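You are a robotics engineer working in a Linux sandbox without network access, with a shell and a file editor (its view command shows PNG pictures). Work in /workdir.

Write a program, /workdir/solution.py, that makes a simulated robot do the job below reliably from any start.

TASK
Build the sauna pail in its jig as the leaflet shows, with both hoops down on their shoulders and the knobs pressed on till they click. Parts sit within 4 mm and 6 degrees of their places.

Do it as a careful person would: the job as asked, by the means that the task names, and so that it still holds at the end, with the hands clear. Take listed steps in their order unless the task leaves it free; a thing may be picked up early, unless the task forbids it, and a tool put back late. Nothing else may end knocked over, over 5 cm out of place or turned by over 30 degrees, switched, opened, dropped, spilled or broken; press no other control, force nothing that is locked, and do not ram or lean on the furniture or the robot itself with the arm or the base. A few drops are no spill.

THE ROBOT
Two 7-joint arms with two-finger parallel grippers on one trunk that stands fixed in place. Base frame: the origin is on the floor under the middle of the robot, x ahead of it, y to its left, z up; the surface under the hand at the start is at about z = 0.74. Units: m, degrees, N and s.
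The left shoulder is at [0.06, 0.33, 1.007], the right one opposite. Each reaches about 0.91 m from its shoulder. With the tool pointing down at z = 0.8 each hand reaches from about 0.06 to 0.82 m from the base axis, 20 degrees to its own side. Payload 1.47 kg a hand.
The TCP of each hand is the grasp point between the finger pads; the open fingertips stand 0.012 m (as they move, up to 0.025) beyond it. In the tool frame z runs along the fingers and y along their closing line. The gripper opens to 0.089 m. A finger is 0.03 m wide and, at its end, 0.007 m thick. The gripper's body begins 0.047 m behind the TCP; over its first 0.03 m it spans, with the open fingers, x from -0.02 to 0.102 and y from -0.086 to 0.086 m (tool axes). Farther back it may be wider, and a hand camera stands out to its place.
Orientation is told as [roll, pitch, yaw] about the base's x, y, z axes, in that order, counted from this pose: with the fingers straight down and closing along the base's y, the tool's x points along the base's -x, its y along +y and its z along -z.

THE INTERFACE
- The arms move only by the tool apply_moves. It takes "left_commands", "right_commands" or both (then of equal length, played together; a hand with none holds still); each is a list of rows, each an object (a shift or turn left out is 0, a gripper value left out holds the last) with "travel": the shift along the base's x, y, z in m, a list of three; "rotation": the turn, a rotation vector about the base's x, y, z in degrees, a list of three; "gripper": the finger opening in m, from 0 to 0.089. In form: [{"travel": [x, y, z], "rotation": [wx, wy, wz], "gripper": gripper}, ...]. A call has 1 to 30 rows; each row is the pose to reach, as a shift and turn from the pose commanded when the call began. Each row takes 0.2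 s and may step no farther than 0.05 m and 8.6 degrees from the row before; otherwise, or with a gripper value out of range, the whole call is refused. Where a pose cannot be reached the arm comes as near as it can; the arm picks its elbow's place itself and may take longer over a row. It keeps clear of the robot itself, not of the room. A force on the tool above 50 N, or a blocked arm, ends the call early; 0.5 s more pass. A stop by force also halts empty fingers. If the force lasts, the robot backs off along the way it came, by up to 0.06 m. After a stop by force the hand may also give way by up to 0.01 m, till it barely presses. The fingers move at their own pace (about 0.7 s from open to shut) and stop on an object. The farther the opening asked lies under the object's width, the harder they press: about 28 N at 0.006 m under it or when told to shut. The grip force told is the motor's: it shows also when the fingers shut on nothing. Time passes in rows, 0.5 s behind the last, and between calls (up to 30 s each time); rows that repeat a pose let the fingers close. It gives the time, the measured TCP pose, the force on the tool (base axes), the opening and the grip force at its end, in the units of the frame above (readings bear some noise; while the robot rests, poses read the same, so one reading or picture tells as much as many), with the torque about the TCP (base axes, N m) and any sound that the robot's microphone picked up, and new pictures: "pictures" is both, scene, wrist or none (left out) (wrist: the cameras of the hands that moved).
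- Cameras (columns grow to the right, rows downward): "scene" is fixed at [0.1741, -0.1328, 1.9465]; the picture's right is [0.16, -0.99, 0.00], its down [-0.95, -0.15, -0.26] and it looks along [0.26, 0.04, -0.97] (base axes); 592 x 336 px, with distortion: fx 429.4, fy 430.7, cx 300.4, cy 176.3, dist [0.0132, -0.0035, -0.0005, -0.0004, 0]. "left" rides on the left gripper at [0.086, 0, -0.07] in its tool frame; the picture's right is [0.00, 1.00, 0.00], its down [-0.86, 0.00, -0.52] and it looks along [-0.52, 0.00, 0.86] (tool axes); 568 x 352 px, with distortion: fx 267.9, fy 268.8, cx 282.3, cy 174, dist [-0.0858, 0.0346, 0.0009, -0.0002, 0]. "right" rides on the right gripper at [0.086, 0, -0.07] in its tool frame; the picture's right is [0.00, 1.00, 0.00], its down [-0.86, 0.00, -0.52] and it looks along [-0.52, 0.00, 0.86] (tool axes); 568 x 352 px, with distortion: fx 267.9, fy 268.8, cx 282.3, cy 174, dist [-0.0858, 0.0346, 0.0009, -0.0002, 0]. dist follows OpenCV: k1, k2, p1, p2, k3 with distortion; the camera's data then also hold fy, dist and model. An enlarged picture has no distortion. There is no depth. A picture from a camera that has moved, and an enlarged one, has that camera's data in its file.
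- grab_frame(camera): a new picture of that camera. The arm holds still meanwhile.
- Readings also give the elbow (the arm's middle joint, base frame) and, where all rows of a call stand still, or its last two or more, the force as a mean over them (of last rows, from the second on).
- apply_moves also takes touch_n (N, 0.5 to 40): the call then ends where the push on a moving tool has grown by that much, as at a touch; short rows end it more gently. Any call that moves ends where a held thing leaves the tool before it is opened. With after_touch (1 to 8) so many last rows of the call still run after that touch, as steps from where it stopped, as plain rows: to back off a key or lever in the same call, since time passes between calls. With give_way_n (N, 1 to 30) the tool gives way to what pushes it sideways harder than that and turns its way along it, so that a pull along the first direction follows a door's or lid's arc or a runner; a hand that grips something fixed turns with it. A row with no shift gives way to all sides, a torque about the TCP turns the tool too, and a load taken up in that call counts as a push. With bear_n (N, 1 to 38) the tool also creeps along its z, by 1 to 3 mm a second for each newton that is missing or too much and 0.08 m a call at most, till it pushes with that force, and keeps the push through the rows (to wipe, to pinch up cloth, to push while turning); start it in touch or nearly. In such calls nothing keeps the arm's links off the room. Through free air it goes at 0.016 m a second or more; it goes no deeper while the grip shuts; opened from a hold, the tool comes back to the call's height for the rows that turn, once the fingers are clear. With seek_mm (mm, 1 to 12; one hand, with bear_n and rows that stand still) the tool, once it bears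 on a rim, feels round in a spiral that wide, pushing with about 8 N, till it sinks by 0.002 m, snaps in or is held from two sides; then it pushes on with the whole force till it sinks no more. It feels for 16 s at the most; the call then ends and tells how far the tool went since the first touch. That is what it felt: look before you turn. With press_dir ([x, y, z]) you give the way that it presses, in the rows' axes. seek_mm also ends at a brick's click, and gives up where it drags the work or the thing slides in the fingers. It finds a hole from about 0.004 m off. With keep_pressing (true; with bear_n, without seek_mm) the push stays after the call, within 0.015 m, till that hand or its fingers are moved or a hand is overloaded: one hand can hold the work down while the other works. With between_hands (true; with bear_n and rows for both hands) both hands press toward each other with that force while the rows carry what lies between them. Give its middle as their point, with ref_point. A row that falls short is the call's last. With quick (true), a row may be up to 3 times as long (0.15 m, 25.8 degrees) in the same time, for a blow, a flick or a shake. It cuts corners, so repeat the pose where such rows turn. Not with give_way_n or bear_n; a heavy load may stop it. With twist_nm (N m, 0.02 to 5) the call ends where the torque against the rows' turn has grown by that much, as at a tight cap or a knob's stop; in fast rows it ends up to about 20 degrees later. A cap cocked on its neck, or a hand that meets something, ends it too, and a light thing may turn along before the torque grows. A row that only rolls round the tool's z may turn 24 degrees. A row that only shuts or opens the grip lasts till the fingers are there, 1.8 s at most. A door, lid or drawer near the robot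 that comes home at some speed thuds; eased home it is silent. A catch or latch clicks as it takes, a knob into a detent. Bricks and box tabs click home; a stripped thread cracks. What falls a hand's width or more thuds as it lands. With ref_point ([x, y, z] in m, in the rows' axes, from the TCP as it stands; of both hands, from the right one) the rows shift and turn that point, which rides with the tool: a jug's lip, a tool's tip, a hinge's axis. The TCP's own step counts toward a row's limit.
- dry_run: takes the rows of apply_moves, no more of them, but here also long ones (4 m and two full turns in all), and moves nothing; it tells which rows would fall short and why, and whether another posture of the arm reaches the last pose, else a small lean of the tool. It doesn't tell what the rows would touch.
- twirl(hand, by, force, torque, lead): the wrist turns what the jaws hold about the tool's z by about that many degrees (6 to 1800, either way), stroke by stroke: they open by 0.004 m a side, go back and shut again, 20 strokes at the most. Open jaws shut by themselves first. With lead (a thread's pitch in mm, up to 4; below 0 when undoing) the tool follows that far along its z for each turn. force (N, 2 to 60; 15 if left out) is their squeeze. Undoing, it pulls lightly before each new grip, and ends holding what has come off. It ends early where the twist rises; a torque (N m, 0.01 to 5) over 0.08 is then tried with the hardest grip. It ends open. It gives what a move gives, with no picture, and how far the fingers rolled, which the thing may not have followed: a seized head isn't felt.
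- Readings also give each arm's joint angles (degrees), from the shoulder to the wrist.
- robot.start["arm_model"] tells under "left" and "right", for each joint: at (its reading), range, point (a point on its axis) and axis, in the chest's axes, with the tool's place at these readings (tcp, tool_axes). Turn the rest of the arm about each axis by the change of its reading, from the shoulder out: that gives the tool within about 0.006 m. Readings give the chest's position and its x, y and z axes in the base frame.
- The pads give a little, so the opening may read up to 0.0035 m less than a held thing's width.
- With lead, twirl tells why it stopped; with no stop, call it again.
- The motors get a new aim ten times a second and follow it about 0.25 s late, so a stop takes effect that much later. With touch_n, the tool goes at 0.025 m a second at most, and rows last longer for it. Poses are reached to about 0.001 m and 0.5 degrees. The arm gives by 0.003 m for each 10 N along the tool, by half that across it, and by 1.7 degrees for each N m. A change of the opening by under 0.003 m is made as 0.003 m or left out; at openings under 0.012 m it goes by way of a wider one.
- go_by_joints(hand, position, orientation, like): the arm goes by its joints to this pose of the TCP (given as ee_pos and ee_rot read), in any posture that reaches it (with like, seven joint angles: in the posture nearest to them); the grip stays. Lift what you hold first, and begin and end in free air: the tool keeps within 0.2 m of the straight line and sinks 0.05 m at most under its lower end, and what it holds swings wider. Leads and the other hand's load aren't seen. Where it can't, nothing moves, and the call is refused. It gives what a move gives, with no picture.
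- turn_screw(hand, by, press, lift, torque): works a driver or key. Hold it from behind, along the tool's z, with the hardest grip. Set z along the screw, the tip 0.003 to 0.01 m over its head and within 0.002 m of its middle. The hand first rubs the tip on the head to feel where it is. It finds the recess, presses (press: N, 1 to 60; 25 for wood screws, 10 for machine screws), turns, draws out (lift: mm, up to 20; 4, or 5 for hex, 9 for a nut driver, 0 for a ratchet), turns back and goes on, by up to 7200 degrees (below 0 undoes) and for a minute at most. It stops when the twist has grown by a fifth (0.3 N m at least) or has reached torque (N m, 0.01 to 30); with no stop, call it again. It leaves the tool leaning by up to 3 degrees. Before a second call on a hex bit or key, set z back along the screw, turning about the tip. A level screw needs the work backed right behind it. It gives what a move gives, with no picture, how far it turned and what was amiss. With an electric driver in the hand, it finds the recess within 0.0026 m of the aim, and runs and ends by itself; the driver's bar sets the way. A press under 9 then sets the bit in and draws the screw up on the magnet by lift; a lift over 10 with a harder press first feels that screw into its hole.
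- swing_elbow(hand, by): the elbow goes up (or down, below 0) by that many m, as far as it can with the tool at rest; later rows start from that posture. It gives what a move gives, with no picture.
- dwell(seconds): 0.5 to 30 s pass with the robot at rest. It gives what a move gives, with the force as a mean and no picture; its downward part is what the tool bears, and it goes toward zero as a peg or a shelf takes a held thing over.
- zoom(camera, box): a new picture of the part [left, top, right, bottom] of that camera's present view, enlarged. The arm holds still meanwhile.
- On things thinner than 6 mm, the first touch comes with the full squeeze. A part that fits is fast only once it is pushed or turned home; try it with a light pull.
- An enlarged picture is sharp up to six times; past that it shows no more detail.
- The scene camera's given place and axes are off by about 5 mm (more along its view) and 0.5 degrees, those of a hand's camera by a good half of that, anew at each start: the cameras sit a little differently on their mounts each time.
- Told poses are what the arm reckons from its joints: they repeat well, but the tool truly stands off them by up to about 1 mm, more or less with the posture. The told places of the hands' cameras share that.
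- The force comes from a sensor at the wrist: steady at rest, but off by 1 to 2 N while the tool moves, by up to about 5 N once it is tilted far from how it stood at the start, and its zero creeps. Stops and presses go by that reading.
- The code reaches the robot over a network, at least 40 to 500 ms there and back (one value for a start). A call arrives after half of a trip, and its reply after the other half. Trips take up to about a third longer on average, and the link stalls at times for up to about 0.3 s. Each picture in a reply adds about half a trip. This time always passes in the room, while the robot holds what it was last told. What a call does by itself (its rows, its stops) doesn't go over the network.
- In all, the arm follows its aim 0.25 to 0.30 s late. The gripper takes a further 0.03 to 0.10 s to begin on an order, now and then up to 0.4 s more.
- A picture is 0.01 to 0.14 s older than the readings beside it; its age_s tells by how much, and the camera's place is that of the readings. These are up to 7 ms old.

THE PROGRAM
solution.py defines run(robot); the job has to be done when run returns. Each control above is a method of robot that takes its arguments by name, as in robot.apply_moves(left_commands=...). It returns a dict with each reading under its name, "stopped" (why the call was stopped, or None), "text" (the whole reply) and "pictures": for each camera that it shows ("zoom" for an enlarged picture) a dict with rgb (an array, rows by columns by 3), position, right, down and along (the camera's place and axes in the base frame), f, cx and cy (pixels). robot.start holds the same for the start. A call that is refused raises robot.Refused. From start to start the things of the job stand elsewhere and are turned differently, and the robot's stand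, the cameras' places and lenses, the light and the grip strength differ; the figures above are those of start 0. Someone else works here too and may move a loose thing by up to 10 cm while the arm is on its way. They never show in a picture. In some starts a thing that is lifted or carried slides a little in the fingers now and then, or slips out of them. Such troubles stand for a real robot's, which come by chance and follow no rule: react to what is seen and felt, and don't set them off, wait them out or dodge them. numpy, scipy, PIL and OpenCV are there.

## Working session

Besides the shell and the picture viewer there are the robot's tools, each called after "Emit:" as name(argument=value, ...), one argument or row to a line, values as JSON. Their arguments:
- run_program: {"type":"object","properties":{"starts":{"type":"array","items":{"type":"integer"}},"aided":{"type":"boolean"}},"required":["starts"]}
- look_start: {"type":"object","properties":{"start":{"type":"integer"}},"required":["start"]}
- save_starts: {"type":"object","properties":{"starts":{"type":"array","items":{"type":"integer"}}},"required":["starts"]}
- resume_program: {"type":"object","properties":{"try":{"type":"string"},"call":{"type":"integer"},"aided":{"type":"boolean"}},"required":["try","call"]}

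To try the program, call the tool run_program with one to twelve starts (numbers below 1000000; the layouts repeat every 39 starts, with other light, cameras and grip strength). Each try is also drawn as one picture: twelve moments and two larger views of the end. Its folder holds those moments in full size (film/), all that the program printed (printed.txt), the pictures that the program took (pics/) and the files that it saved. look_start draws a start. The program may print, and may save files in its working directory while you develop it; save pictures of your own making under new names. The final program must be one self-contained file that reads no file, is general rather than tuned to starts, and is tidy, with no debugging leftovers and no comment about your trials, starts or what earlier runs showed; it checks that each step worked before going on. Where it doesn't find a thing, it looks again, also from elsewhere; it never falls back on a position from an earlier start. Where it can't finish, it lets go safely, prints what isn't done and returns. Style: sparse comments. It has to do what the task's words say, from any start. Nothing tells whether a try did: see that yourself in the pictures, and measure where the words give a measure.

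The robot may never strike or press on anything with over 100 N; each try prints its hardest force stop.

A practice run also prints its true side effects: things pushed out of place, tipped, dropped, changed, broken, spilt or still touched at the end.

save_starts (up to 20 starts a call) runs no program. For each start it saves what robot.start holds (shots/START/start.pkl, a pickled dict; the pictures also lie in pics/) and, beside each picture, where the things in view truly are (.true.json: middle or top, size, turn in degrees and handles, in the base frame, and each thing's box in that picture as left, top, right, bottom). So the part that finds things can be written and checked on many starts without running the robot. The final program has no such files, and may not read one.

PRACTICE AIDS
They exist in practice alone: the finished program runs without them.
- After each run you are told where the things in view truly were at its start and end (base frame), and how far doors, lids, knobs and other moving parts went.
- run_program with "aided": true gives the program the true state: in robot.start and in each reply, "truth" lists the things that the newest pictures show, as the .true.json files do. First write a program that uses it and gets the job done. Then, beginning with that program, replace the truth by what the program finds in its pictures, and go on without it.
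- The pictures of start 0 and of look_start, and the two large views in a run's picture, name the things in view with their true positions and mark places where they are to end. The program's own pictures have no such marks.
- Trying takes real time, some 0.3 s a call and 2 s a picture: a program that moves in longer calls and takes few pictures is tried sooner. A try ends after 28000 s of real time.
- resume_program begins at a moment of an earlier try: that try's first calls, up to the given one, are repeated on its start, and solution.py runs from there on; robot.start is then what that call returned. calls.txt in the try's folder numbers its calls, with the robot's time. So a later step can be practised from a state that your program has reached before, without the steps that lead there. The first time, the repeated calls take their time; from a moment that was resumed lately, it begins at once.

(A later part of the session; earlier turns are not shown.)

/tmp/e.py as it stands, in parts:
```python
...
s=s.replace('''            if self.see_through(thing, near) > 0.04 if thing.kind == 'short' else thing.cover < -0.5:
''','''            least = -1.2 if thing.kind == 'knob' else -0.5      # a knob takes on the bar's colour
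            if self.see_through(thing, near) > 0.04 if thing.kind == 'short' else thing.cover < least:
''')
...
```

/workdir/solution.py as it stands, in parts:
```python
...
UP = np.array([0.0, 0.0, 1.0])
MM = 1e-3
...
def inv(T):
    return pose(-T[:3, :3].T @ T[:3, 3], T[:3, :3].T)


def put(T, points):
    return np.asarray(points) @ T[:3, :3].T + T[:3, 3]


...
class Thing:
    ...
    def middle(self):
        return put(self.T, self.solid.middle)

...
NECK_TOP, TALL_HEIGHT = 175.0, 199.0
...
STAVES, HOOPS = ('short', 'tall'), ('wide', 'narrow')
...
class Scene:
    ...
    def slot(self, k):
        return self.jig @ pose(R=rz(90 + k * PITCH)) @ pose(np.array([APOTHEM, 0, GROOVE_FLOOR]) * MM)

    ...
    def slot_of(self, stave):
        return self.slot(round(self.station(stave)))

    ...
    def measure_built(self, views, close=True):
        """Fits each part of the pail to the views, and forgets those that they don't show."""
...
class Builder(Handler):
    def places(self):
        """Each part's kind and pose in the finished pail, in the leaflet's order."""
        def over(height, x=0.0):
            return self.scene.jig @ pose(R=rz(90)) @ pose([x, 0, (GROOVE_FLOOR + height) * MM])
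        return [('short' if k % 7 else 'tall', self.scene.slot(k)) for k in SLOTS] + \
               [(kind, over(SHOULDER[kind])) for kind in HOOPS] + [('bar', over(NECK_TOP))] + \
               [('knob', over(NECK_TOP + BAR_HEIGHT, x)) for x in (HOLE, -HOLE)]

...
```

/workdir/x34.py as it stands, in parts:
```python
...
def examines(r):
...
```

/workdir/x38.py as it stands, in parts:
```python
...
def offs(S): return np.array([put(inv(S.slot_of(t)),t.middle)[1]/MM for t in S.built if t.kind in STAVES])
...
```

View /tmp/s.png

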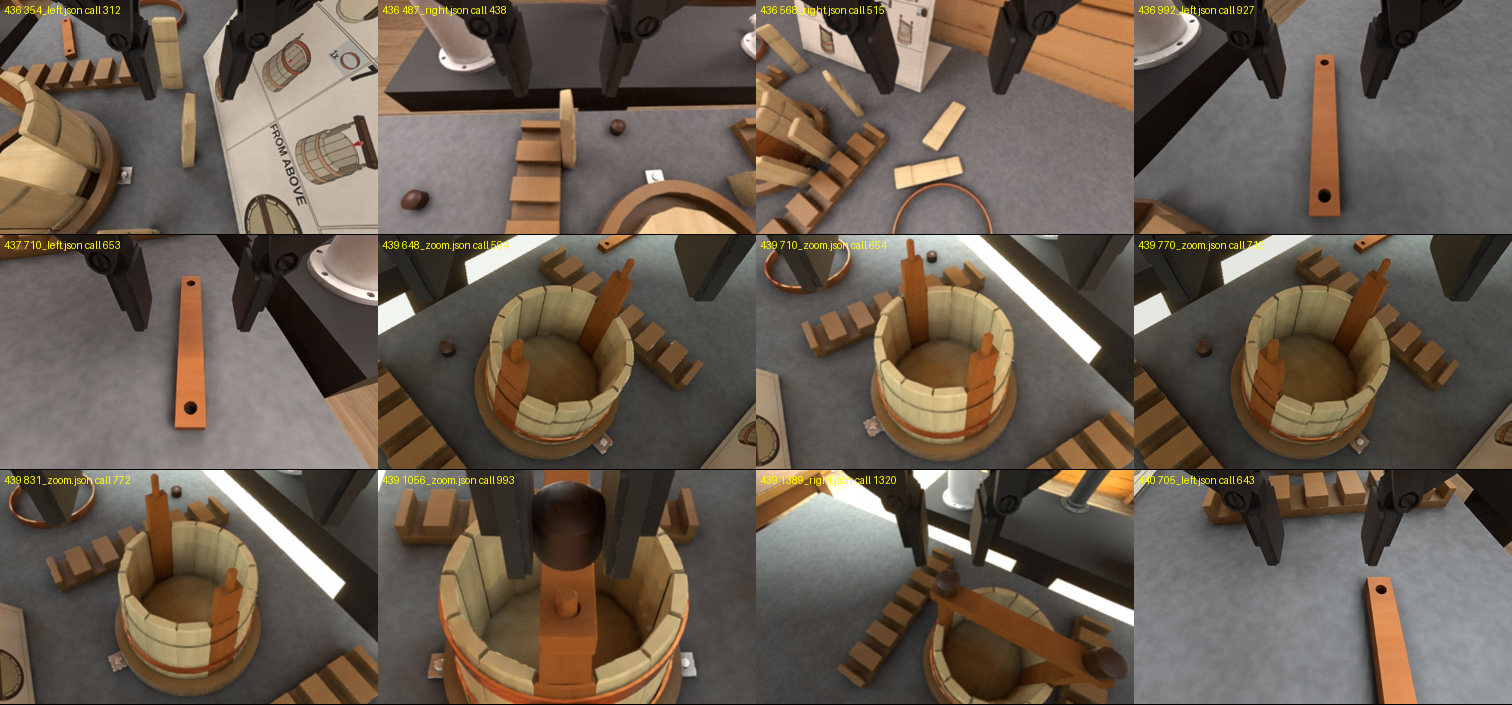

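```bash
cd /workdir && cat src/j_job.py; cat x38.py; grep -n "def astray" -B45 -A95 src/*.py | sed 's/^src\/[a-z_]*.py[-:]//' | head -190
```

```text
# ---------------------------------------------------------------- building the pail

SLOTS = (0, 7, 13, 8, 12, 9, 11, 10, 1, 6, 2, 5, 3, 4)
HOLE = (APOTHEM + PEG_X) * MM
HOVER, OVER_BASE = 0.145, 0.025      # heights of a stave's foot above the groove's floor
SEARCH = np.r_[[[0, 0, 0]], circle(1.5, 0, 6), circle(3, 0, 10)] * MM


class Builder(Handler):

    def places(self):
        """Each part's kind and pose in the finished pail, in the leaflet's order."""
        def over(height, x=0.0):
            return self.scene.jig @ pose(R=rz(90)) @ pose([x, 0, (GROOVE_FLOOR + height) * MM])
        return [('short' if k % 7 else 'tall', self.scene.slot(k)) for k in SLOTS] + \
               [(kind, over(SHOULDER[kind])) for kind in HOOPS] + [('bar', over(NECK_TOP))] + \
               [('knob', over(NECK_TOP + BAR_HEIGHT, x)) for x in (HOLE, -HOLE)]

    def built_at(self, kind, T):
        return next((t for t in self.scene.built if t.kind == kind and gap(t.T, T)[0] < 0.015), None)

    def done(self, kind, T):
        thing = self.built_at(kind, T)
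        return bool(thing and thing.seated)

    def staves(self):
        return [thing for thing in self.scene.built if thing.kind in STAVES]

    def confirm(self, thing, visit):
        """Counts a part that was just let go as built, and checks that it stands where it should."""
        scene = self.scene
        scene.built.append(thing)
        self.rig.rest()
        view = self.rig.picture(visit.hand)
        seen = Thing(thing.kind, thing.T)
        view.stage(scene.things[:scene.things.index(thing)] + scene.loose + [seen])
        quality = refine([seen], [view], (1, 1, 1, 1.5, 2, 1), (3, 2, 1), thing.T)
        print('  placed', round(quality, 2), ((inv(thing.T) @ seen.T)[:3, 3] / MM).round(1), rotvec((inv(thing.T) @ seen.T)[:3, :3]).round(1))  # DEV
        self.note('placed', view)  # DEV
        self.leave(visit)
        if quality < 0.12 or not fits(seen, thing.T, 4):
            raise Mishap(f'a {NAMES[thing.kind]} does not seem to be in its place')

    def examine(self):
        """Looks at the pail from three sides and measures each part in it."""
        rig, scene = self.rig, self.scene
        self.mark('examine')  # DEV
        centre, views = scene.jig[:3, 3], []
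        hand = min(HANDS, key=lambda hand: hand in self.parked)
        self.rise(hand)
        rig.grip(hand, 0.089)
        for angle in (180, 60, -60, 120, -120):
            if len(views) < 3 and self.look(hand, centre + rz(angle * SIDE[hand]) @ [0.2, 0, 0.39], centre + 0.11 * UP):
                views.append(rig.picture(hand, centre + np.r_[circle(101, 25), circle(75, 190)] * MM))
        if len(views) < 2:
            raise Mishap('the pail could not be looked at')
        count = len(scene.built)
        scene.measure_built(views)
        for view in views:  # DEV
            self.note('examine', view)  # DEV
        print('examined', [(t.kind[0], round(t.quality, 2), round(t.cover, 2), (put(inv(T) @ t.T, t.solid.middle * [1, 1, 2]) / MM - t.solid.middle * [1, 1, 2] / MM).round(1).tolist()) for k, T in self.places() for t in [self.built_at(k, T)] if t])  # DEV
        if len(scene.built) < count:
            raise Mishap('a part of the pail is not in its place')

    def visit_to(self, thing, spot, grasps, cost=lambda visit: 0):
        """The best visit of an empty hand to a part of the pail."""
        planner = Planner(self.rig.arm, self.scene)
        visits = [v for hand in HANDS for found in planner.visits(hand, thing, spot, grasps).values() for v in found]
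        for visit in sorted(visits, key=lambda v: v.cost + v.grasp.cost + cost(v) + 0.5 * (v.hand in self.parked)):
            planner.passable(visit, thing)
            if visit.empty:
                return visit
        raise Mishap(f'a {NAMES[thing.kind]} in the pail is out of reach')

    def backdrop(self, visit, T):
        """A pose near T in which the camera sees the held stave's foot against bare felt."""
        scene, solid = self.scene, self.held.solid
        obstacles = Obstacles(scene, scene.things)

        def room(poses):
            tools = map(self.tool_for, poses)
            return min(obstacles.room(solid, poses), obstacles.room(gripper(visit.grasp.width), tools))

        def clutter(part):
            eye = put(self.tool_for(part), MOUNT[:3, 3])
            foot = grid((-0.004, 0.022), (0.006, 0.031), 0.0, 0.006).reshape(-1, 3)
            rays = put(part, foot * [1, np.sign(put(inv(part), eye)[1]), 1]) - eye
            ground = eye + rays * (scene.table - eye[2]) / rays[:, 2:]
            hidden = [thing.solid.hides(put(inv(thing.T), eye), put(inv(thing.T), ground)) for thing in scene.things]
            lean = gap(self.tool_for(part) @ self.held.T, part)[1]
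            return np.any(hidden + [scene.inset(ground) < 0], 0).mean() + 2 * gap(part, T)[0] + lean / 100

        shifts = itertools.product((0.025, 0.035, 0.045, 0.06, 0.08, 0.11, 0.14), (0, 0.02, -0.02, 0.045, -0.045), [0])
        parts = sorted((T @ pose(shift) for shift in shifts), key=clutter)
        return next((part for part in parts if room(polyline([T, part], 0.008, 9)) >= room([T]) - 0.01), T)

    def into_groove(self, hand, goal):
        """Tells whether the held stave went down.

        The loose base tips under a foot, so a stave that misses the groove feels its way in from the jig's rim.
        """
        def sink(x, height):
            self.rig.arrive(hand, self.tool_for(goal @ pose([x, 0, height])), step=0.002)
            return self.lower(hand, goal @ pose([x, 0, -0.004])) - 0.004

        if sink(0.001 if self.held.kind == 'tall' else 0, OVER_BASE) < 0.005:
            return True
        self.rig.go(hand, self.tool_for(goal @ pose(OVER_BASE * UP)), step=0.003)
        rim = sink(0.007, OVER_BASE)
        return rim < 0.005 or any(sink(x * MM, rim + 0.0012) < rim - 0.012 for x in np.arange(5.5, -6, -1.5))

    def fit_stave(self, kind, place):
        """The stave comes down clear of its neighbours and moves in between them just over the base."""
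        rig = self.rig
        sides = [side for side in (1, -1) for thing in self.staves()
                 if 0.02 < side * put(inv(place), thing.T[:3, 3])[1] < 0.04 and gap(place, thing.T)[0] < 0.04]
        visit = self.fetch(kind, [place])
        hand, aside = visit.hand, np.array([0.008 * bool(sides), -0.0015 * sum(sides), 0])
        self.enter(visit, visit.loaded)
        outside = self.backdrop(visit, place @ pose(aside + HOVER * UP))
        rig.go(hand, self.tool_for(shifted(outside, 0.09 * UP)))
        for wide in aside, 1.5 * aside, 2 * aside:
            rig.go(hand, self.tool_for(outside), step=0.015)
            goal = self.sight(self.inspect(hand, put(place, circle(45, 20) * MM)), self.scene.fixtures[:2], place)
            rig.arrive(hand, self.tool_for(goal @ pose(wide + HOVER * UP)), step=0.015)
            if self.lower(hand, goal @ pose(wide + OVER_BASE * UP), step=0.005) < 0.003:
                rig.move(hand, self.tool_for(goal @ pose(OVER_BASE * UP)), step=0.002, touch_n=2.5)
                if put(inv(goal), self.part_pose(hand)[:3, 3])[0] < 0.003 and self.into_groove(hand, goal):
                    return self.confirm(self.release(visit, place), visit)
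                rig.go(hand, self.tool_for(goal @ pose(wide + OVER_BASE * UP)), step=0.004)
            rig.go(hand, self.tool_for(goal @ pose(wide + HOVER * UP)), step=0.01)
        raise Mishap('a stave would not go in')

    def leaning(self, limit):
        """The staves whose tops stand out by more than this, after those that lean well in."""
        def out(stave):
            return put(inv(self.scene.slot_of(stave)) @ stave.T, min(2 * stave.solid.middle[2], NECK_TOP * MM) * UP)[0]
        return sorted((stave for stave in self.staves() if not -0.004 < out(stave) < limit), key=out)

    def astray(self):
        """The staves that have been pushed round the ring, the farthest first."""
        def off(stave):
            return abs(put(inv(self.scene.slot_of(stave)), stave.middle)[1])
        return sorted((stave for stave in self.staves() if off(stave) > 0.0024), key=off, reverse=True)

    def stand_up(self, stave, T):
        """The fingers go round a stave's top, draw it upright to T, shut on it there and slide it to its slot."""
        print('straighten', stave.kind, round(self.scene.station(stave), 2))  # DEV
        home, top = self.scene.slot_of(stave), min(2 * stave.solid.middle[2], NECK_TOP * MM) * UP
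        obstacles = Obstacles(self.scene, [thing for thing in self.scene.things if thing is not stave])

        def cost(visit):
            way = polyline([visit.tool, T @ visit.grasp.T, T @ visit.grasp.T @ STAND_OFF], 0.01, 9)
            return 10 * (1 - obstacles.room(gripper(visit.grasp.opening), way)) ** 2

        spot = shifted(T, 0.95 * (put(stave.T, top) - put(T, top)))
        visit = self.visit_to(stave, spot, [grasp for grasp in GRASPS[stave.kind] if grasp.final], cost)
        visit.opening, hold = visit.grasp.opening, pose(R=ry(-0.3)) @ visit.grasp.T
        self.approach(visit)
        self.close_on(visit, visit.tool, T @ hold)
        if gap(T, home)[0] > MM:
            self.rig.move(visit.hand, home @ hold, step=0.001, touch_n=5)
            print('  slid', self.rig.now['stopped'], (put(inv(home @ hold), self.rig.tool(visit.hand)[:3, 3]) / MM).round(1), self.rig.force(visit.hand))  # DEV
        self.withdraw(visit.hand, visit.opening)
        self.leave(visit)
        stave.T = home

    def straighten(self):
        """Sets right the staves that lean so far that a hoop would catch on them, then those that stand astray.

        What lies against them goes first.
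        """
        scene = self.scene
        for _ in range(4):
            self.examine()
            leaning, astray, across = self.leaning(0.0016), self.astray(), scene.across_jig()
            if not leaning and not astray:
                return
            if not across or self.move_on(across, []) is False:
                for stave in leaning or astray:
                    self.stand_up(stave, scene.slot_of(stave) if leaning else scene.slot(scene.station(stave)))

    def set_hoop(self, kind, place):
        """The fingers don't fit between hoop and staves, so the hoop is let go at their top and slides down."""
        rig, scene = self.rig, self.scene
        self.straighten()
        visit = self.fetch(kind, [scene.jig @ pose([0, 0, 0.131])])
        hand, height = visit.hand, 0.095
        self.carry(visit, height)
        for y in np.array([0, 0, 2, -2, 3.5, -3.5]) * MM:
            goal = self.sight(self.inspect(hand), self.staves(), visit.spot)
            rig.arrive(hand, self.tool_for(shifted(goal, [0, y, height])))
            self.lower(hand, shifted(goal, [0, y, 0]), step=0.004)
            self.inspect(hand)
            if tilt(self.part_pose(hand)) < 3 and self.part_pose(hand)[2, 3] < goal[2, 3] + 0.003:
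                rig.arrive(hand, self.tool_for(goal))
                self.mark('drop')  # DEV
                scene.built.append(self.release(visit, place))
                self.leave(visit)
                return scene.built[-1]
            rig.go(hand, shifted(rig.tool(hand), (goal[2, 3] + height - self.part_pose(hand)[2, 3]) * UP), step=0.01)
        raise Mishap(f'the {NAMES[kind]} would not go over the staves')

    def fit_hoop(self, kind, place):
        hoop = next((thing for thing in self.scene.built if thing.kind == kind), None) or self.set_hoop(kind, place)
        for off in (0, 0, 100, -100, 0):
            self.examine()
            hoop.seated = fits(hoop, place)
            if hoop.seated:
                return
            self.press_hoop(hoop, place, off)
        raise Mishap(f'the {NAMES[kind]} would not go down')

    def press_hoop(self, hoop, place, off):
        """Pushes a hoop down with the shut fingers, this many degrees round from its highest point."""
        rig = self.rig
        toward = heading(-hoop.T[:, 2]) + off
        visit = self.visit_to(hoop, hoop.T, PRESSES[hoop.kind], lambda v: abs(wrap(heading(v.spot[:, 0]) - toward)) / 8)
        print('press', hoop.kind, round(toward), round(heading(visit.spot[:, 0])))  # DEV
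        self.approach(visit)
        rig.grip(visit.hand, 0)
        rig.go(visit.hand, visit.tool @ pose(-0.01 * UP), step=0.01)
        seated = pose(place[:3, 3], rz(heading(visit.spot[:, 0]))) @ visit.grasp.T
        rig.move(visit.hand, visit.tool, shifted(seated, -0.005 * UP), step=0.002, touch_n=15)
        print('  pressed to', (rig.tool(visit.hand)[:3, 3] - seated[:3, 3]).round(4) / MM)  # DEV
        rig.go(visit.hand, *visit.empty[0][1:])
        hoop.T = place

    def find_pegs(self, visit, height):
        """The tops of both pegs, seen past the held bar from either side of it; the one under the camera first."""
        rig, hand, views = self.rig, visit.hand, []
        talls = sorted((t for t in self.staves() if t.kind == 'tall'), key=lambda t: -t.middle @ rig.tool(hand)[:3, 0])
        for y in (0.058, -0.058):
            rig.move(hand, self.tool_for(visit.spot @ pose([0, y, height])))
            views.append(self.inspect(hand, put(visit.spot, box(-80, 80, -14, 14, -25, 25)).reshape(-1, 3) * MM))
        pegs = []
        for tall in talls:
            others = [thing for thing in self.scene.things if thing is not tall]
            necks = [Thing('neck', tall.T @ pose(R=R)) for R in (np.eye(3), rx(1), rx(-1), ry(1), ry(-1))]
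            for neck in necks:
                for view in views:
                    view.stage(others + [neck, Thing('bar', view.tool @ self.held.T)])
                neck.quality = refine([neck], views, (0, 0, 0.5, 1.5, 1.5, 1), (2.5, 1.5, 1, 0.6), tall.T, most=200)
            neck = max(necks, key=lambda neck: neck.quality)
            pegs.append(put(neck.T, np.array([PEG_X, 0, TALL_HEIGHT]) * MM))
            print('  peg', round(neck.quality, 2), (put(inv(visit.spot), pegs[-1]) / MM).round(1))  # DEV
        return pegs

    def fit_bar(self, kind, place):
        """One hole goes on its peg first, and draws that peg along while the other hole is brought over the other."""
        rig = self.rig
        visit = self.fetch(kind, [place])
        hand, height = visit.hand, 0.045
        self.carry(visit, height)
        first, second = self.find_pegs(visit, height)
        way = np.sign((first - second) @ visit.spot[:3, 0])

        def across(a, b):
            x = unit(a - b) * way
            y = unit(np.cross(UP, x))
            return pose(a - way * HOLE * x, np.array([x, y, np.cross(x, y)]).T)

        rig.go(hand, self.tool_for(across(first + 0.015 * UP, second + 0.015 * UP)))
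        self.inspect(hand)
        for offset in SEARCH:
            rig.arrive(hand, self.tool_for(across(first + offset + 0.003 * UP, second + 0.012 * UP)), step=0.004)
            down = across(first + offset - 0.005 * UP, second + 0.004 * UP)
            if self.lower(hand, down, touch=2.5, step=0.001) < 0.002:
< truncated lines 271-286 >
...      """Leaves a knob loose on its peg."""
        rig = self.rig
        visit = self.fetch('knob', [place])
        hand, height = visit.hand, 0.035
        self.carry(visit, height)
        holders = [t for t in self.scene.built if t.kind == 'bar' or t.kind == 'tall' and gap(t.T, place)[0] < 0.2]
        for attempt, offset in enumerate(SEARCH):
            if attempt % 7 == 0:
                rig.go(hand, self.tool_for(shifted(visit.spot, height * UP)), step=0.005)
                goal = self.sight(self.inspect(hand, put(place, circle(30, -10) * MM)), holders, visit.spot)
            rig.arrive(hand, self.tool_for(shifted(goal, offset + 0.014 * UP)), step=0.005)
            if self.lower(hand, shifted(goal, offset - 0.002 * UP), touch=3, step=0.001) < 0.008:
                self.confirm(self.release(visit, goal), visit)
                return self.scene.built[-1]
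        raise Mishap('a knob would not go on its peg')

    def fit_knob(self, kind, place):
        """The knob would slide in the grip, so the shut fingers press on its top."""
        rig, clicks = self.rig, self.rig.clicks
        knob = self.built_at(kind, place) or self.set_knob(place)
        if rig.clicks == clicks:
            self.mark('press')  # DEV
            visit = self.visit_to(knob, levelled(knob.T), PRESSES[kind])
            view = self.approach(visit)[-1].stage(self.scene.things)
            marks = [thing for thing in self.scene.built if thing.kind == 'bar' or thing is knob]
            tool = self.sight(view, marks, visit.spot) @ visit.grasp.T
            rig.grip(visit.hand, 0)
            rig.arrive(visit.hand, tool, step=0.01)
            rig.press(visit.hand, shifted(tool, -0.014 * UP), 39)
            rig.move(visit.hand, *visit.empty[0][1:])
        knob.seated = rig.clicks > clicks
        if not knob.seated:
            raise Mishap('a knob did not click')

    def take_stock(self, attempt):
        scene = self.scene
        self.mark('stock')  # DEV
        if not scene.fixtures:
            self.park('left')
            self.find_jig()
        self.survey((0, 20, -20)[attempt % 3])
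        if scene.missing():
            print('missing', scene.missing())  # DEV
            self.survey((-25, -20, 0)[attempt % 3], more=True)
        for kind, place in self.places():
            for thing in [t for t in scene.loose if t.kind == kind]:
                if scene.encircles(thing) if kind in HOOPS else fits(thing, place):
                    scene.loose.remove(thing)
                    scene.built.append(thing)
        print('stock', len(scene.built), 'built; missing', scene.missing(), [(t.kind, t.middle.round(3).tolist(), round(tilt(t.T)), round(t.quality, 2), round(t.cover, 2)) for t in scene.loose if tilt(t.T) > 1])  # DEV

    def undone(self):
        """The parts that are not in the pail yet, or are off their places."""
        if not self.scene.fixtures:
            return self.scene.missing()
        return [kind for kind, T in self.places() if not self.done(kind, T) or not fits(self.built_at(kind, T), T, 4)]

    def build(self):
        steps = {'short': self.fit_stave, 'tall': self.fit_stave, 'wide': self.fit_hoop, 'narrow': self.fit_hoop,
                 'bar': self.fit_bar, 'knob': self.fit_knob}
        best, stuck = 0, 0
        for attempt in range(40):
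            try:
                self.let_go()
                self.take_stock(attempt)
                if self.leaning(0.004):
                    self.straighten()
                for kind, place in self.places():
                    if not self.done(kind, place):
                        steps[kind](kind, place)
                return self.examine()
            except (Mishap, ValueError) as mishap:      # the latter from a fit that is left with nothing to go on
                print(f'Looking again: {mishap}.')
            best, stuck = max(best, len(self.scene.built)), 0 if len(self.scene.built) > best else stuck + 1
            if stuck > 4:
                return

    def finish(self):
        self.let_go()
        for hand in HANDS:
            with contextlib.suppress(Mishap):
                self.park(hand)
        undone = [NAMES[kind] for kind in self.undone()]
        print('Not in place: ' + ', '.join(undone) + '.' if undone else 'The pail is built.')


def run(robot):
    builder = Builder(robot)
    try:
        builder.build()
    finally:
        builder.finish()
from x34 import *
TR={'066_start427':((0.43,-0.18),[(0.43,-0.255),(0.357,-0.161),(0.398,-0.248),(0.401,-0.109),(0.491,-0.135),(0.489,-0.228),(0.374,-0.129),(0.434,-0.104),(0.357,-0.197),(0.504,-0.198),(0.463,-0.249),(0.372,-0.228),(0.466,-0.113),(0.505,-0.165)]),
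'067_start431':((0.48,-0.13),[(0.481,-0.055),(0.45,-0.199),(0.54,-0.176),(0.422,-0.179),(0.448,-0.061),(0.554,-0.113),(0.515,-0.198),(0.482,-0.206),(0.407,-0.148),(0.407,-0.111),(0.422,-0.082),(0.513,-0.062),(0.554,-0.146),(0.539,-0.083)]),
'067_start429':((0.53,-0.08),[(0.531,-0.155),(0.472,-0.128),(0.589,-0.032),(0.471,-0.032),(0.604,-0.096),(0.562,-0.012),(0.563,-0.148),(0.53,-0.004),(0.497,-0.012),(0.499,-0.148),(0.59,-0.127),(0.456,-0.095),(0.604,-0.062),(0.456,-0.062)])}
def fill(S,full):
    b=Builder.__new__(Builder);b.scene=S
    S.built=[Thing('short' if k%7 else 'tall',S.slot(k)) for k in range(14)]+[Thing(k,T) for k,T in b.places()[14:]]*full
def offs(S): return np.array([put(inv(S.slot_of(t)),t.middle)[1]/MM for t in S.built if t.kind in STAVES])
if __name__=='__main__':
    np.set_printoptions(linewidth=200,formatter={'float':'{:5.1f}'.format})
    for r in sorted(d[5:] for p in sys.argv[1:] for d in glob.glob(f'runs/{p}*')):
        try: S,E=examines(r);assert E
        except Exception as e: print(r,'skip');continue
        done='The pail is built' in open(f'runs/{r}/printed.txt').read()
        if r in TR:
            c,P=TR[r];a=np.array([heading(np.subtract(p,c))-90 for p in P]);k=np.round(a/PITCH);print(r,'true ',(np.radians(a-k*PITCH)*75.5)[np.argsort(k%14)])
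        for (c,V),full in ((E[0],0),(E[-1],1))[:1+done]:
            fill(S,full);t=time.time();S.measure_built(V);o=offs(S);print(r,'%5d'%c,o,'max %.1f q %.2f %.0fs'%(np.abs(o).max(),min(x.quality for x in S.built[:14]),time.time()-t),flush=True)
97-        return next((part for part in parts if room(polyline([T, part], 0.008, 9)) >= room([T]) - 0.01), T)
98-
99-    def into_groove(self, hand, goal):
100-        """Tells whether the held stave went down.
101-
102-        The loose base tips under a foot, so a stave that misses the groove feels its way in from the jig's rim.
103-        """
104-        def sink(x, height):
105-            self.rig.arrive(hand, self.tool_for(goal @ pose([x, 0, height])), step=0.002)
106-            return self.lower(hand, goal @ pose([x, 0, -0.004])) - 0.004
107-
108-        if sink(0.001 if self.held.kind == 'tall' else 0, OVER_BASE) < 0.005:
109-            return True
110-        self.rig.go(hand, self.tool_for(goal @ pose(OVER_BASE * UP)), step=0.003)
111-        rim = sink(0.007, OVER_BASE)
112-        return rim < 0.005 or any(sink(x * MM, rim + 0.0012) < rim - 0.012 for x in np.arange(5.5, -6, -1.5))
113-
114-    def fit_stave(self, kind, place):
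115-        """The stave comes down clear of its neighbours and moves in between them just over the base."""
116-        rig = self.rig
117-        sides = [side for side in (1, -1) for thing in self.staves()
118-                 if 0.02 < side * put(inv(place), thing.T[:3, 3])[1] < 0.04 and gap(place, thing.T)[0] < 0.04]
119-        visit = self.fetch(kind, [place])
120-        hand, aside = visit.hand, np.array([0.008 * bool(sides), -0.0015 * sum(sides), 0])
121-        self.enter(visit, visit.loaded)
122-        outside = self.backdrop(visit, place @ pose(aside + HOVER * UP))
123-        rig.go(hand, self.tool_for(shifted(outside, 0.09 * UP)))
124-        for wide in aside, 1.5 * aside, 2 * aside:
125-            rig.go(hand, self.tool_for(outside), step=0.015)
126-            goal = self.sight(self.inspect(hand, put(place, circle(45, 20) * MM)), self.scene.fixtures[:2], place)
127-            rig.arrive(hand, self.tool_for(goal @ pose(wide + HOVER * UP)), step=0.015)
128-            if self.lower(hand, goal @ pose(wide + OVER_BASE * UP), step=0.005) < 0.003:
129-                rig.move(hand, self.tool_for(goal @ pose(OVER_BASE * UP)), step=0.002, touch_n=2.5)
130-                if put(inv(goal), self.part_pose(hand)[:3, 3])[0] < 0.003 and self.into_groove(hand, goal):
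131-                    return self.confirm(self.release(visit, place), visit)
132-                rig.go(hand, self.tool_for(goal @ pose(wide + OVER_BASE * UP)), step=0.004)
133-            rig.go(hand, self.tool_for(goal @ pose(wide + HOVER * UP)), step=0.01)
134-        raise Mishap('a stave would not go in')
135-
136-    def leaning(self, limit):
137-        """The staves whose tops stand out by more than this, after those that lean well in."""
138-        def out(stave):
139-            return put(inv(self.scene.slot_of(stave)) @ stave.T, min(2 * stave.solid.middle[2], NECK_TOP * MM) * UP)[0]
140-        return sorted((stave for stave in self.staves() if not -0.004 < out(stave) < limit), key=out)
141-
142:    def astray(self):
143-        """The staves that have been pushed round the ring, the farthest first."""
144-        def off(stave):
145-            return abs(put(inv(self.scene.slot_of(stave)), stave.middle)[1])
146-        return sorted((stave for stave in self.staves() if off(stave) > 0.0024), key=off, reverse=True)
147-
148-    def stand_up(self, stave, T):
149-        """The fingers go round a stave's top, draw it upright to T, shut on it there and slide it to its slot."""
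150-        print('straighten', stave.kind, round(self.scene.station(stave), 2))  # DEV
151-        home, top = self.scene.slot_of(stave), min(2 * stave.solid.middle[2], NECK_TOP * MM) * UP
152-        obstacles = Obstacles(self.scene, [thing for thing in self.scene.things if thing is not stave])
153-
154-        def cost(visit):
155-            way = polyline([visit.tool, T @ visit.grasp.T, T @ visit.grasp.T @ STAND_OFF], 0.01, 9)
156-            return 10 * (1 - obstacles.room(gripper(visit.grasp.opening), way)) ** 2
157-
158-        spot = shifted(T, 0.95 * (put(stave.T, top) - put(T, top)))
159-        visit = self.visit_to(stave, spot, [grasp for grasp in GRASPS[stave.kind] if grasp.final], cost)
160-        visit.opening, hold = visit.grasp.opening, pose(R=ry(-0.3)) @ visit.grasp.T
161-        self.approach(visit)
162-        self.close_on(visit, visit.tool, T @ hold)
163-        if gap(T, home)[0] > MM:
164-            self.rig.move(visit.hand, home @ hold, step=0.001, touch_n=5)
165-            print('  slid', self.rig.now['stopped'], (put(inv(home @ hold), self.rig.tool(visit.hand)[:3, 3]) / MM).round(1), self.rig.force(visit.hand))  # DEV
166-        self.withdraw(visit.hand, visit.opening)
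167-        self.leave(visit)
168-        stave.T = home
169-
170-    def straighten(self):
171-        """Sets right the staves that lean so far that a hoop would catch on them, then those that stand astray.
172-
173-        What lies against them goes first.
174-        """
175-        scene = self.scene
176-        for _ in range(4):
177-            self.examine()
178-            leaning, astray, across = self.leaning(0.0016), self.astray(), scene.across_jig()
179-            if not leaning and not astray:
180-                return
181-            if not across or self.move_on(across, []) is False:
182-                for stave in leaning or astray:
183-                    self.stand_up(stave, scene.slot_of(stave) if leaning else scene.slot(scene.station(stave)))
184-
185-    def set_hoop(self, kind, place):
186-        """The fingers don't fit between hoop and staves, so the hoop is let go at their top and slides down."""
187-        rig, scene = self.rig, self.scene
188-        self.straighten()
189-        visit = self.fetch(kind, [scene.jig @ pose([0, 0, 0.131])])
190-        hand, height = visit.hand, 0.095
191-        self.carry(visit, height)
192-        for y in np.array([0, 0, 2, -2, 3.5, -3.5]) * MM:
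193-            goal = self.sight(self.inspect(hand), self.staves(), visit.spot)
194-            rig.arrive(hand, self.tool_for(shifted(goal, [0, y, height])))
195-            self.lower(hand, shifted(goal, [0, y, 0]), step=0.004)
196-            self.inspect(hand)
197-            if tilt(self.part_pose(hand)) < 3 and self.part_pose(hand)[2, 3] < goal[2, 3] + 0.003:
198-                rig.arrive(hand, self.tool_for(goal))
199-                self.mark('drop')  # DEV
200-                scene.built.append(self.release(visit, place))
201-                self.leave(visit)
202-                return scene.built[-1]
203-            rig.go(hand, shifted(rig.tool(hand), (goal[2, 3] + height - self.part_pose(hand)[2, 3]) * UP), step=0.01)
204-        raise Mishap(f'the {NAMES[kind]} would not go over the staves')
205-
206-    def fit_hoop(self, kind, place):
207-        hoop = next((thing for thing in self.scene.built if thing.kind == kind), None) or self.set_hoop(kind, place)
208-        for off in (0, 0, 100, -100, 0):
209-            self.examine()
210-            hoop.seated = fits(hoop, place)
211-            if hoop.seated:
212-                return
213-            self.press_hoop(hoop, place, off)
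214-        raise Mishap(f'the {NAMES[kind]} would not go down')
215-
216-    def press_hoop(self, hoop, place, off):
217-        """Pushes a hoop down with the shut fingers, this many degrees round from its highest point."""
218-        rig = self.rig
219-        toward = heading(-hoop.T[:, 2]) + off
220-        visit = self.visit_to(hoop, hoop.T, PRESSES[hoop.kind], lambda v: abs(wrap(heading(v.spot[:, 0]) - toward)) / 8)
221-        print('press', hoop.kind, round(toward), round(heading(visit.spot[:, 0])))  # DEV
222-        self.approach(visit)
223-        rig.grip(visit.hand, 0)
224-        rig.go(visit.hand, visit.tool @ pose(-0.01 * UP), step=0.01)
225-        seated = pose(place[:3, 3], rz(heading(visit.spot[:, 0]))) @ visit.grasp.T
226-        rig.move(visit.hand, visit.tool, shifted(seated, -0.005 * UP), step=0.002, touch_n=15)
227-        print('  pressed to', (rig.tool(visit.hand)[:3, 3] - seated[:3, 3]).round(4) / MM)  # DEV
228-        rig.go(visit.hand, *visit.empty[0][1:])
229-        hoop.T = place
230-
231-    def find_pegs(self, visit, height):
232-        """The tops of both pegs, seen past the held bar from either side of it; the one under the camera first."""
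233-        rig, hand, views = self.rig, visit.hand, []
234-        talls = sorted((t for t in self.staves() if t.kind == 'tall'), key=lambda t: -t.middle @ rig.tool(hand)[:3, 0])
235-        for y in (0.058, -0.058):
236-            rig.move(hand, self.tool_for(visit.spot @ pose([0, y, height])))
237-            views.append(self.inspect(hand, put(visit.spot, box(-80, 80, -14, 14, -25, 25)).reshape(-1, 3) * MM))
```

```bash
cd /workdir && cat x34.py; cat > x42.py <<'EOF'
from x38 import *
np.set_printoptions(linewidth=200,formatter={'float':'{:5.1f}'.format})
r=sys.argv[1]
S,E=examines(r)
b=Builder.__new__(Builder);b.scene=S
for c,V in E:
    S.built=[Thing('short' if k%7 else 'tall',S.slot(k)) for k in range(14)]
    n=0 if c<560 else 1 if c<850 else 2 if c<1000 else 5
    S.built+=[Thing(k,T) for k,T in b.places()[14:14+n]]
    S.measure_built(V)
    st=[t for t in S.built if t.kind in STAVES]
    out=np.array([put(inv(S.slot_of(s))@s.T,min(2*s.solid.middle[2],NECK_TOP*MM)*UP)[0]/MM for s in st])
    print(c,'ring',offs(S),'\n    out ',out,flush=True)
EOF
python x42.py 071_start439; grep -n "def measure_built" -A62 solution.py
```

```text
from x25 import *
def examines(r):
    S,W,groups,view,idx,fs=setup(r)
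    calls=[l.split()[-1] for l in open(f'runs/{r}/calls.txt') if l[0].isdigit()]
    C={v.camera.name:v.camera for v in W}
    ex=[n for n,j in enumerate(idx[:-2]) if n>30 and calls[j-2:j+7]==['go_by_joints','dwell','zoom']*3]
    def zoom(n):
        m=n
        while 'zoom' in fs[m]: m-=1
        f=fs[n];p=json.load(open(f));p['rgb']=np.array(Image.open(f[:-4]+'png').convert('RGB'));h=fs[m].split('_')[-1][:-5]
        told=pose(p['position'],Rotation.from_matrix(np.array([p['right'],p['down'],p['along']]).T).as_matrix())
        return View(p,C[h],told@inv(MOUNT),0.089)
    return S,[(idx[n]+1,[zoom(n+i) for i in range(3)]) for n in ex]
if __name__=='__main__':
    from PIL import ImageDraw
    S,E=examines(sys.argv[1]);print('jig',S.jig[:3,3].round(4),round(heading(S.jig[:,0]),2))
    out=Image.new('RGB',(380*4,380*((len(E)+3)//4)))
    pts=put(S.jig,grid((-0.095,0.095),(-0.095,0.095),0.1346,0.0005))
    for j,(c,V) in enumerate(E):
        a,b,_,s=V[0].pixels(pts.reshape(-1,3));im=Image.fromarray(V[0].rgb[a,b].reshape(pts.shape)[::-1,::-1]);D=ImageDraw.Draw(im);D.text((4,4),f'call {c}',fill=(255,255,0))
        for k in range(14):
            d=rz(90+(k+.5)*PITCH)[:2,0]
            for r0,r1 in((52,63),(78,88)): D.line([(189.5-2*r0*d[1],189.5-2*r0*d[0]),(189.5-2*r1*d[1],189.5-2*r1*d[0])],fill=(0,0,255))
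        out.paste(im,(j%4*380,j//4*380))
    out.save('/tmp/s.png')
541 ring [ -1.0  -1.4  -1.7  -0.5  -0.3   0.4   0.1   0.1  -0.2   0.4   0.3   0.0  -0.4  -0.7] 
    out  [  1.2   0.1   1.1   0.4  -0.2   0.7   0.8   0.7   0.5   0.9   1.1   0.4   1.3   1.3]
578 ring [ -1.4  -1.2  -1.4   0.0   0.4   0.8   0.1   0.2   0.2  -0.1   0.1  -0.5  -0.7  -1.0] 
    out  [  0.0  -0.1   0.2   0.1   0.3   0.2   0.1   0.5   4.3   0.7   1.3   0.5   1.0   0.7]
588 ring [ -1.4  -1.0  -1.8  -0.5   0.2   0.8   0.1   0.1   0.2   0.1  -0.3  -0.3  -1.1  -1.0] 
    out  [  0.1  -0.0   0.0   0.1   0.2   0.1   0.2   0.5   4.3   0.7   1.3   0.4   1.0   0.7]
648 ring [ -1.3  -1.6  -1.2  -0.4   0.3   1.4   0.2   0.3   0.1   0.0  -0.1   0.4  -0.2  -1.1] 
    out  [ -0.5  -0.2   0.0  -0.3   0.1   0.0   0.3   0.6   4.3   0.8   1.2   0.4   1.0   0.4]
707 ring [ -1.4  -1.3  -1.3  -0.4   0.2   0.5  -0.1   0.1   0.2  -0.1   0.0   0.2  -0.4  -1.0] 
    out  [ -0.0  -0.2   0.4   0.0   0.4   0.2   0.1   0.5   4.3   0.7   1.5   0.6   1.1   0.5]
766 ring [ -1.3  -1.5  -1.1  -0.3   0.6   1.0   0.4   0.3   0.1  -0.3   0.1   0.2   0.6  -0.8] 
    out  [ -0.4  -0.3  -0.1  -0.4   0.0  -0.0   0.0   0.6   4.3   0.7   1.2   0.5   1.0   0.3]
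825 ring [ -1.4  -1.4  -1.5  -0.6   0.3   0.7   0.1   0.1  -0.1  -0.2  -0.5   0.1  -0.8  -1.0] 
    out  [  0.1  -0.0   0.2   0.2   0.4   0.0   0.2   0.5   4.4   0.7   1.3   0.4   1.1   0.7]
dropping narrow 0.06517902117876699 -4.8691272115655035
850 ring [ -1.4  -1.6  -1.6  -0.4   0.8   0.8  -0.3   0.2   0.1  -0.2  -0.1  -0.3  -0.9  -1.2] 
    out  [  0.0  -0.2   0.0  -0.1   0.5   0.1   0.2   0.5   0.4   0.7   1.4   0.5   1.0   0.7]
889 ring [ -1.3  -1.7  -1.9  -0.1  -0.1   0.8   0.5   0.3  -0.0  -0.3  -0.5  -0.4   0.4  -1.0] 
    out  [ -0.5  -0.9  -0.4   0.2   0.6   0.1   0.2   0.6   0.2   0.8   1.3   0.6   1.2   0.4]
1396 ring [ -1.2  -0.7  -1.9  -0.5   0.6   0.5   0.0  -0.1  -0.6  -0.4   0.2   0.0  -0.3  -1.0] 
    out  [  0.0  -0.3   0.1   0.1   0.5   0.3  -0.1   0.1   0.6   1.0   1.5   0.6   1.2   1.1]
1021:    def measure_built(self, views, close=True):
1022-        """Fits each part of the pail to the views, and forgets those that they don't show."""
1023-        for view in self.stage(views) if close else ():
1024-            rim = Thing('rim', self.jig)
1025-            view.stage([thing for thing in self.things if thing.kind != 'rim'] + [rim])
1026-            refine([rim], [view], (1, 1, 0, 0, 0, 0), (2, 1), most=300)
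1027-            view.told = self.jig @ inv(rim.T) @ view.told
1028-            view.patches.clear()
1029-        for thing in list(self.built):
1030-            near = nearest_views(thing, self.stage(views), 6)
1031-            for view in near:
1032-                view.stage([other for other in self.things if other is not thing])
1033-            if thing.kind in STAVES:
1034-                leeway, pivot = (0.5, 0.7, 0.7, 1.2, 1.5, 1), self.slot_of(thing) @ pose(0.012 * UP)
1035-                leans = 0, 1.4, -1.4, -3.5, *range(4, 19, 2)
1036-                starts = [pivot @ pose(R=ry(lean)) @ pose(-0.012 * UP) for lean in leans]
1037-                best = best_fit(thing.kind, starts[:3], near, leeway)
1038-                if best.quality < 0.25:
1039-                    best = best_fit(thing.kind, [best.T] + starts[3:], near, (1.5, 1, 1, 2, 2, 2), 0.08)
1040-                if close and thing.kind == 'short':
1041-                    best.T = self.between_joints(best, near)
1042-            elif thing.kind in HOOPS and thing.seated and not close:
1043-                best = thing
1044-            else:
1045-                cocked = [pose(0.007 * UP, turn(axis)) for axis in circle(5, 0, 6) if thing.kind in HOOPS]
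1046-                best = best_fit(thing.kind, [thing.T] + [thing.T @ T for T in cocked], near, (1.5, 1.5, 4, 3, 3, 1))
1047-            thing.T, thing.quality = best.T, best.quality
1048-            thing.cover = self.cover(thing, near)
1049-            least = -1.2 if thing.kind == 'knob' else -0.5      # a knob takes on the bar's colour
1050-            if self.see_through(thing, near) > 0.04 if thing.kind == 'short' else thing.cover < least:
1051-                self.built.remove(thing)
1052-        self.stage(views)
1053-
1054-    def between_joints(self, stave, views):
1055-        """A short stave's pose, turned round the ring till the ends of its top meet the dark joints."""
1056-        ends = np.array([[(x, side * (half + 0.2 * x), 124.2) for x in (-1, 1, 3) for side in (1, -1)]
1057-                         for half in (13.3, 15.1)]) * MM
1058-
1059-        def turned(angle):
1060-            return self.jig @ pose(R=rz(angle)) @ inv(self.jig) @ stave.T
1061-
1062-        def contrast(angle):
1063-            points, steps = put(turned(angle), ends), []
1064-            for view in views:
1065-                wood, joint = sample(view.tone, view.project(points)).sum(-1)
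1066-                steps.append(np.clip(wood / joint - 1, -0.2, 0.2) @ view.shows(stave, points[0]))
1067-            return sum(steps) - 0.02 * abs(angle)
1068-
1069-        return turned(max(np.arange(-6, 6.1, 0.2), key=contrast))
1070-
1071-    def part_at(self, seed, kinds, volume, views):
1072-        """The part that best accounts for the evidence around this point, if any does."""
1073-        found = [(*volume.search(kind, volume.guesses(kind, seed, self.table, self.random), self.random), kind)
1074-                 for kind in kinds]
1075-        guesses = []
1076-        for score, T, kind in found:
1077-            if score > max(0.2, 0.7 * max(f[0] for f in found)):
1078-                guesses += [Thing(kind, volume.search(kind, flipped(Thing(kind, T), R).T[None], self.random, 0.4)[1])
1079-                            for R in HALF_TURNS[:4 if kind in STAVES else 1]]
1080-                guesses += self.rest_poses(Thing(kind, T))
1081-        thing = guesses and self.best_of(guesses, views)
1082-        if thing:
1083-            core = put(thing.T, thing.solid.core)
```

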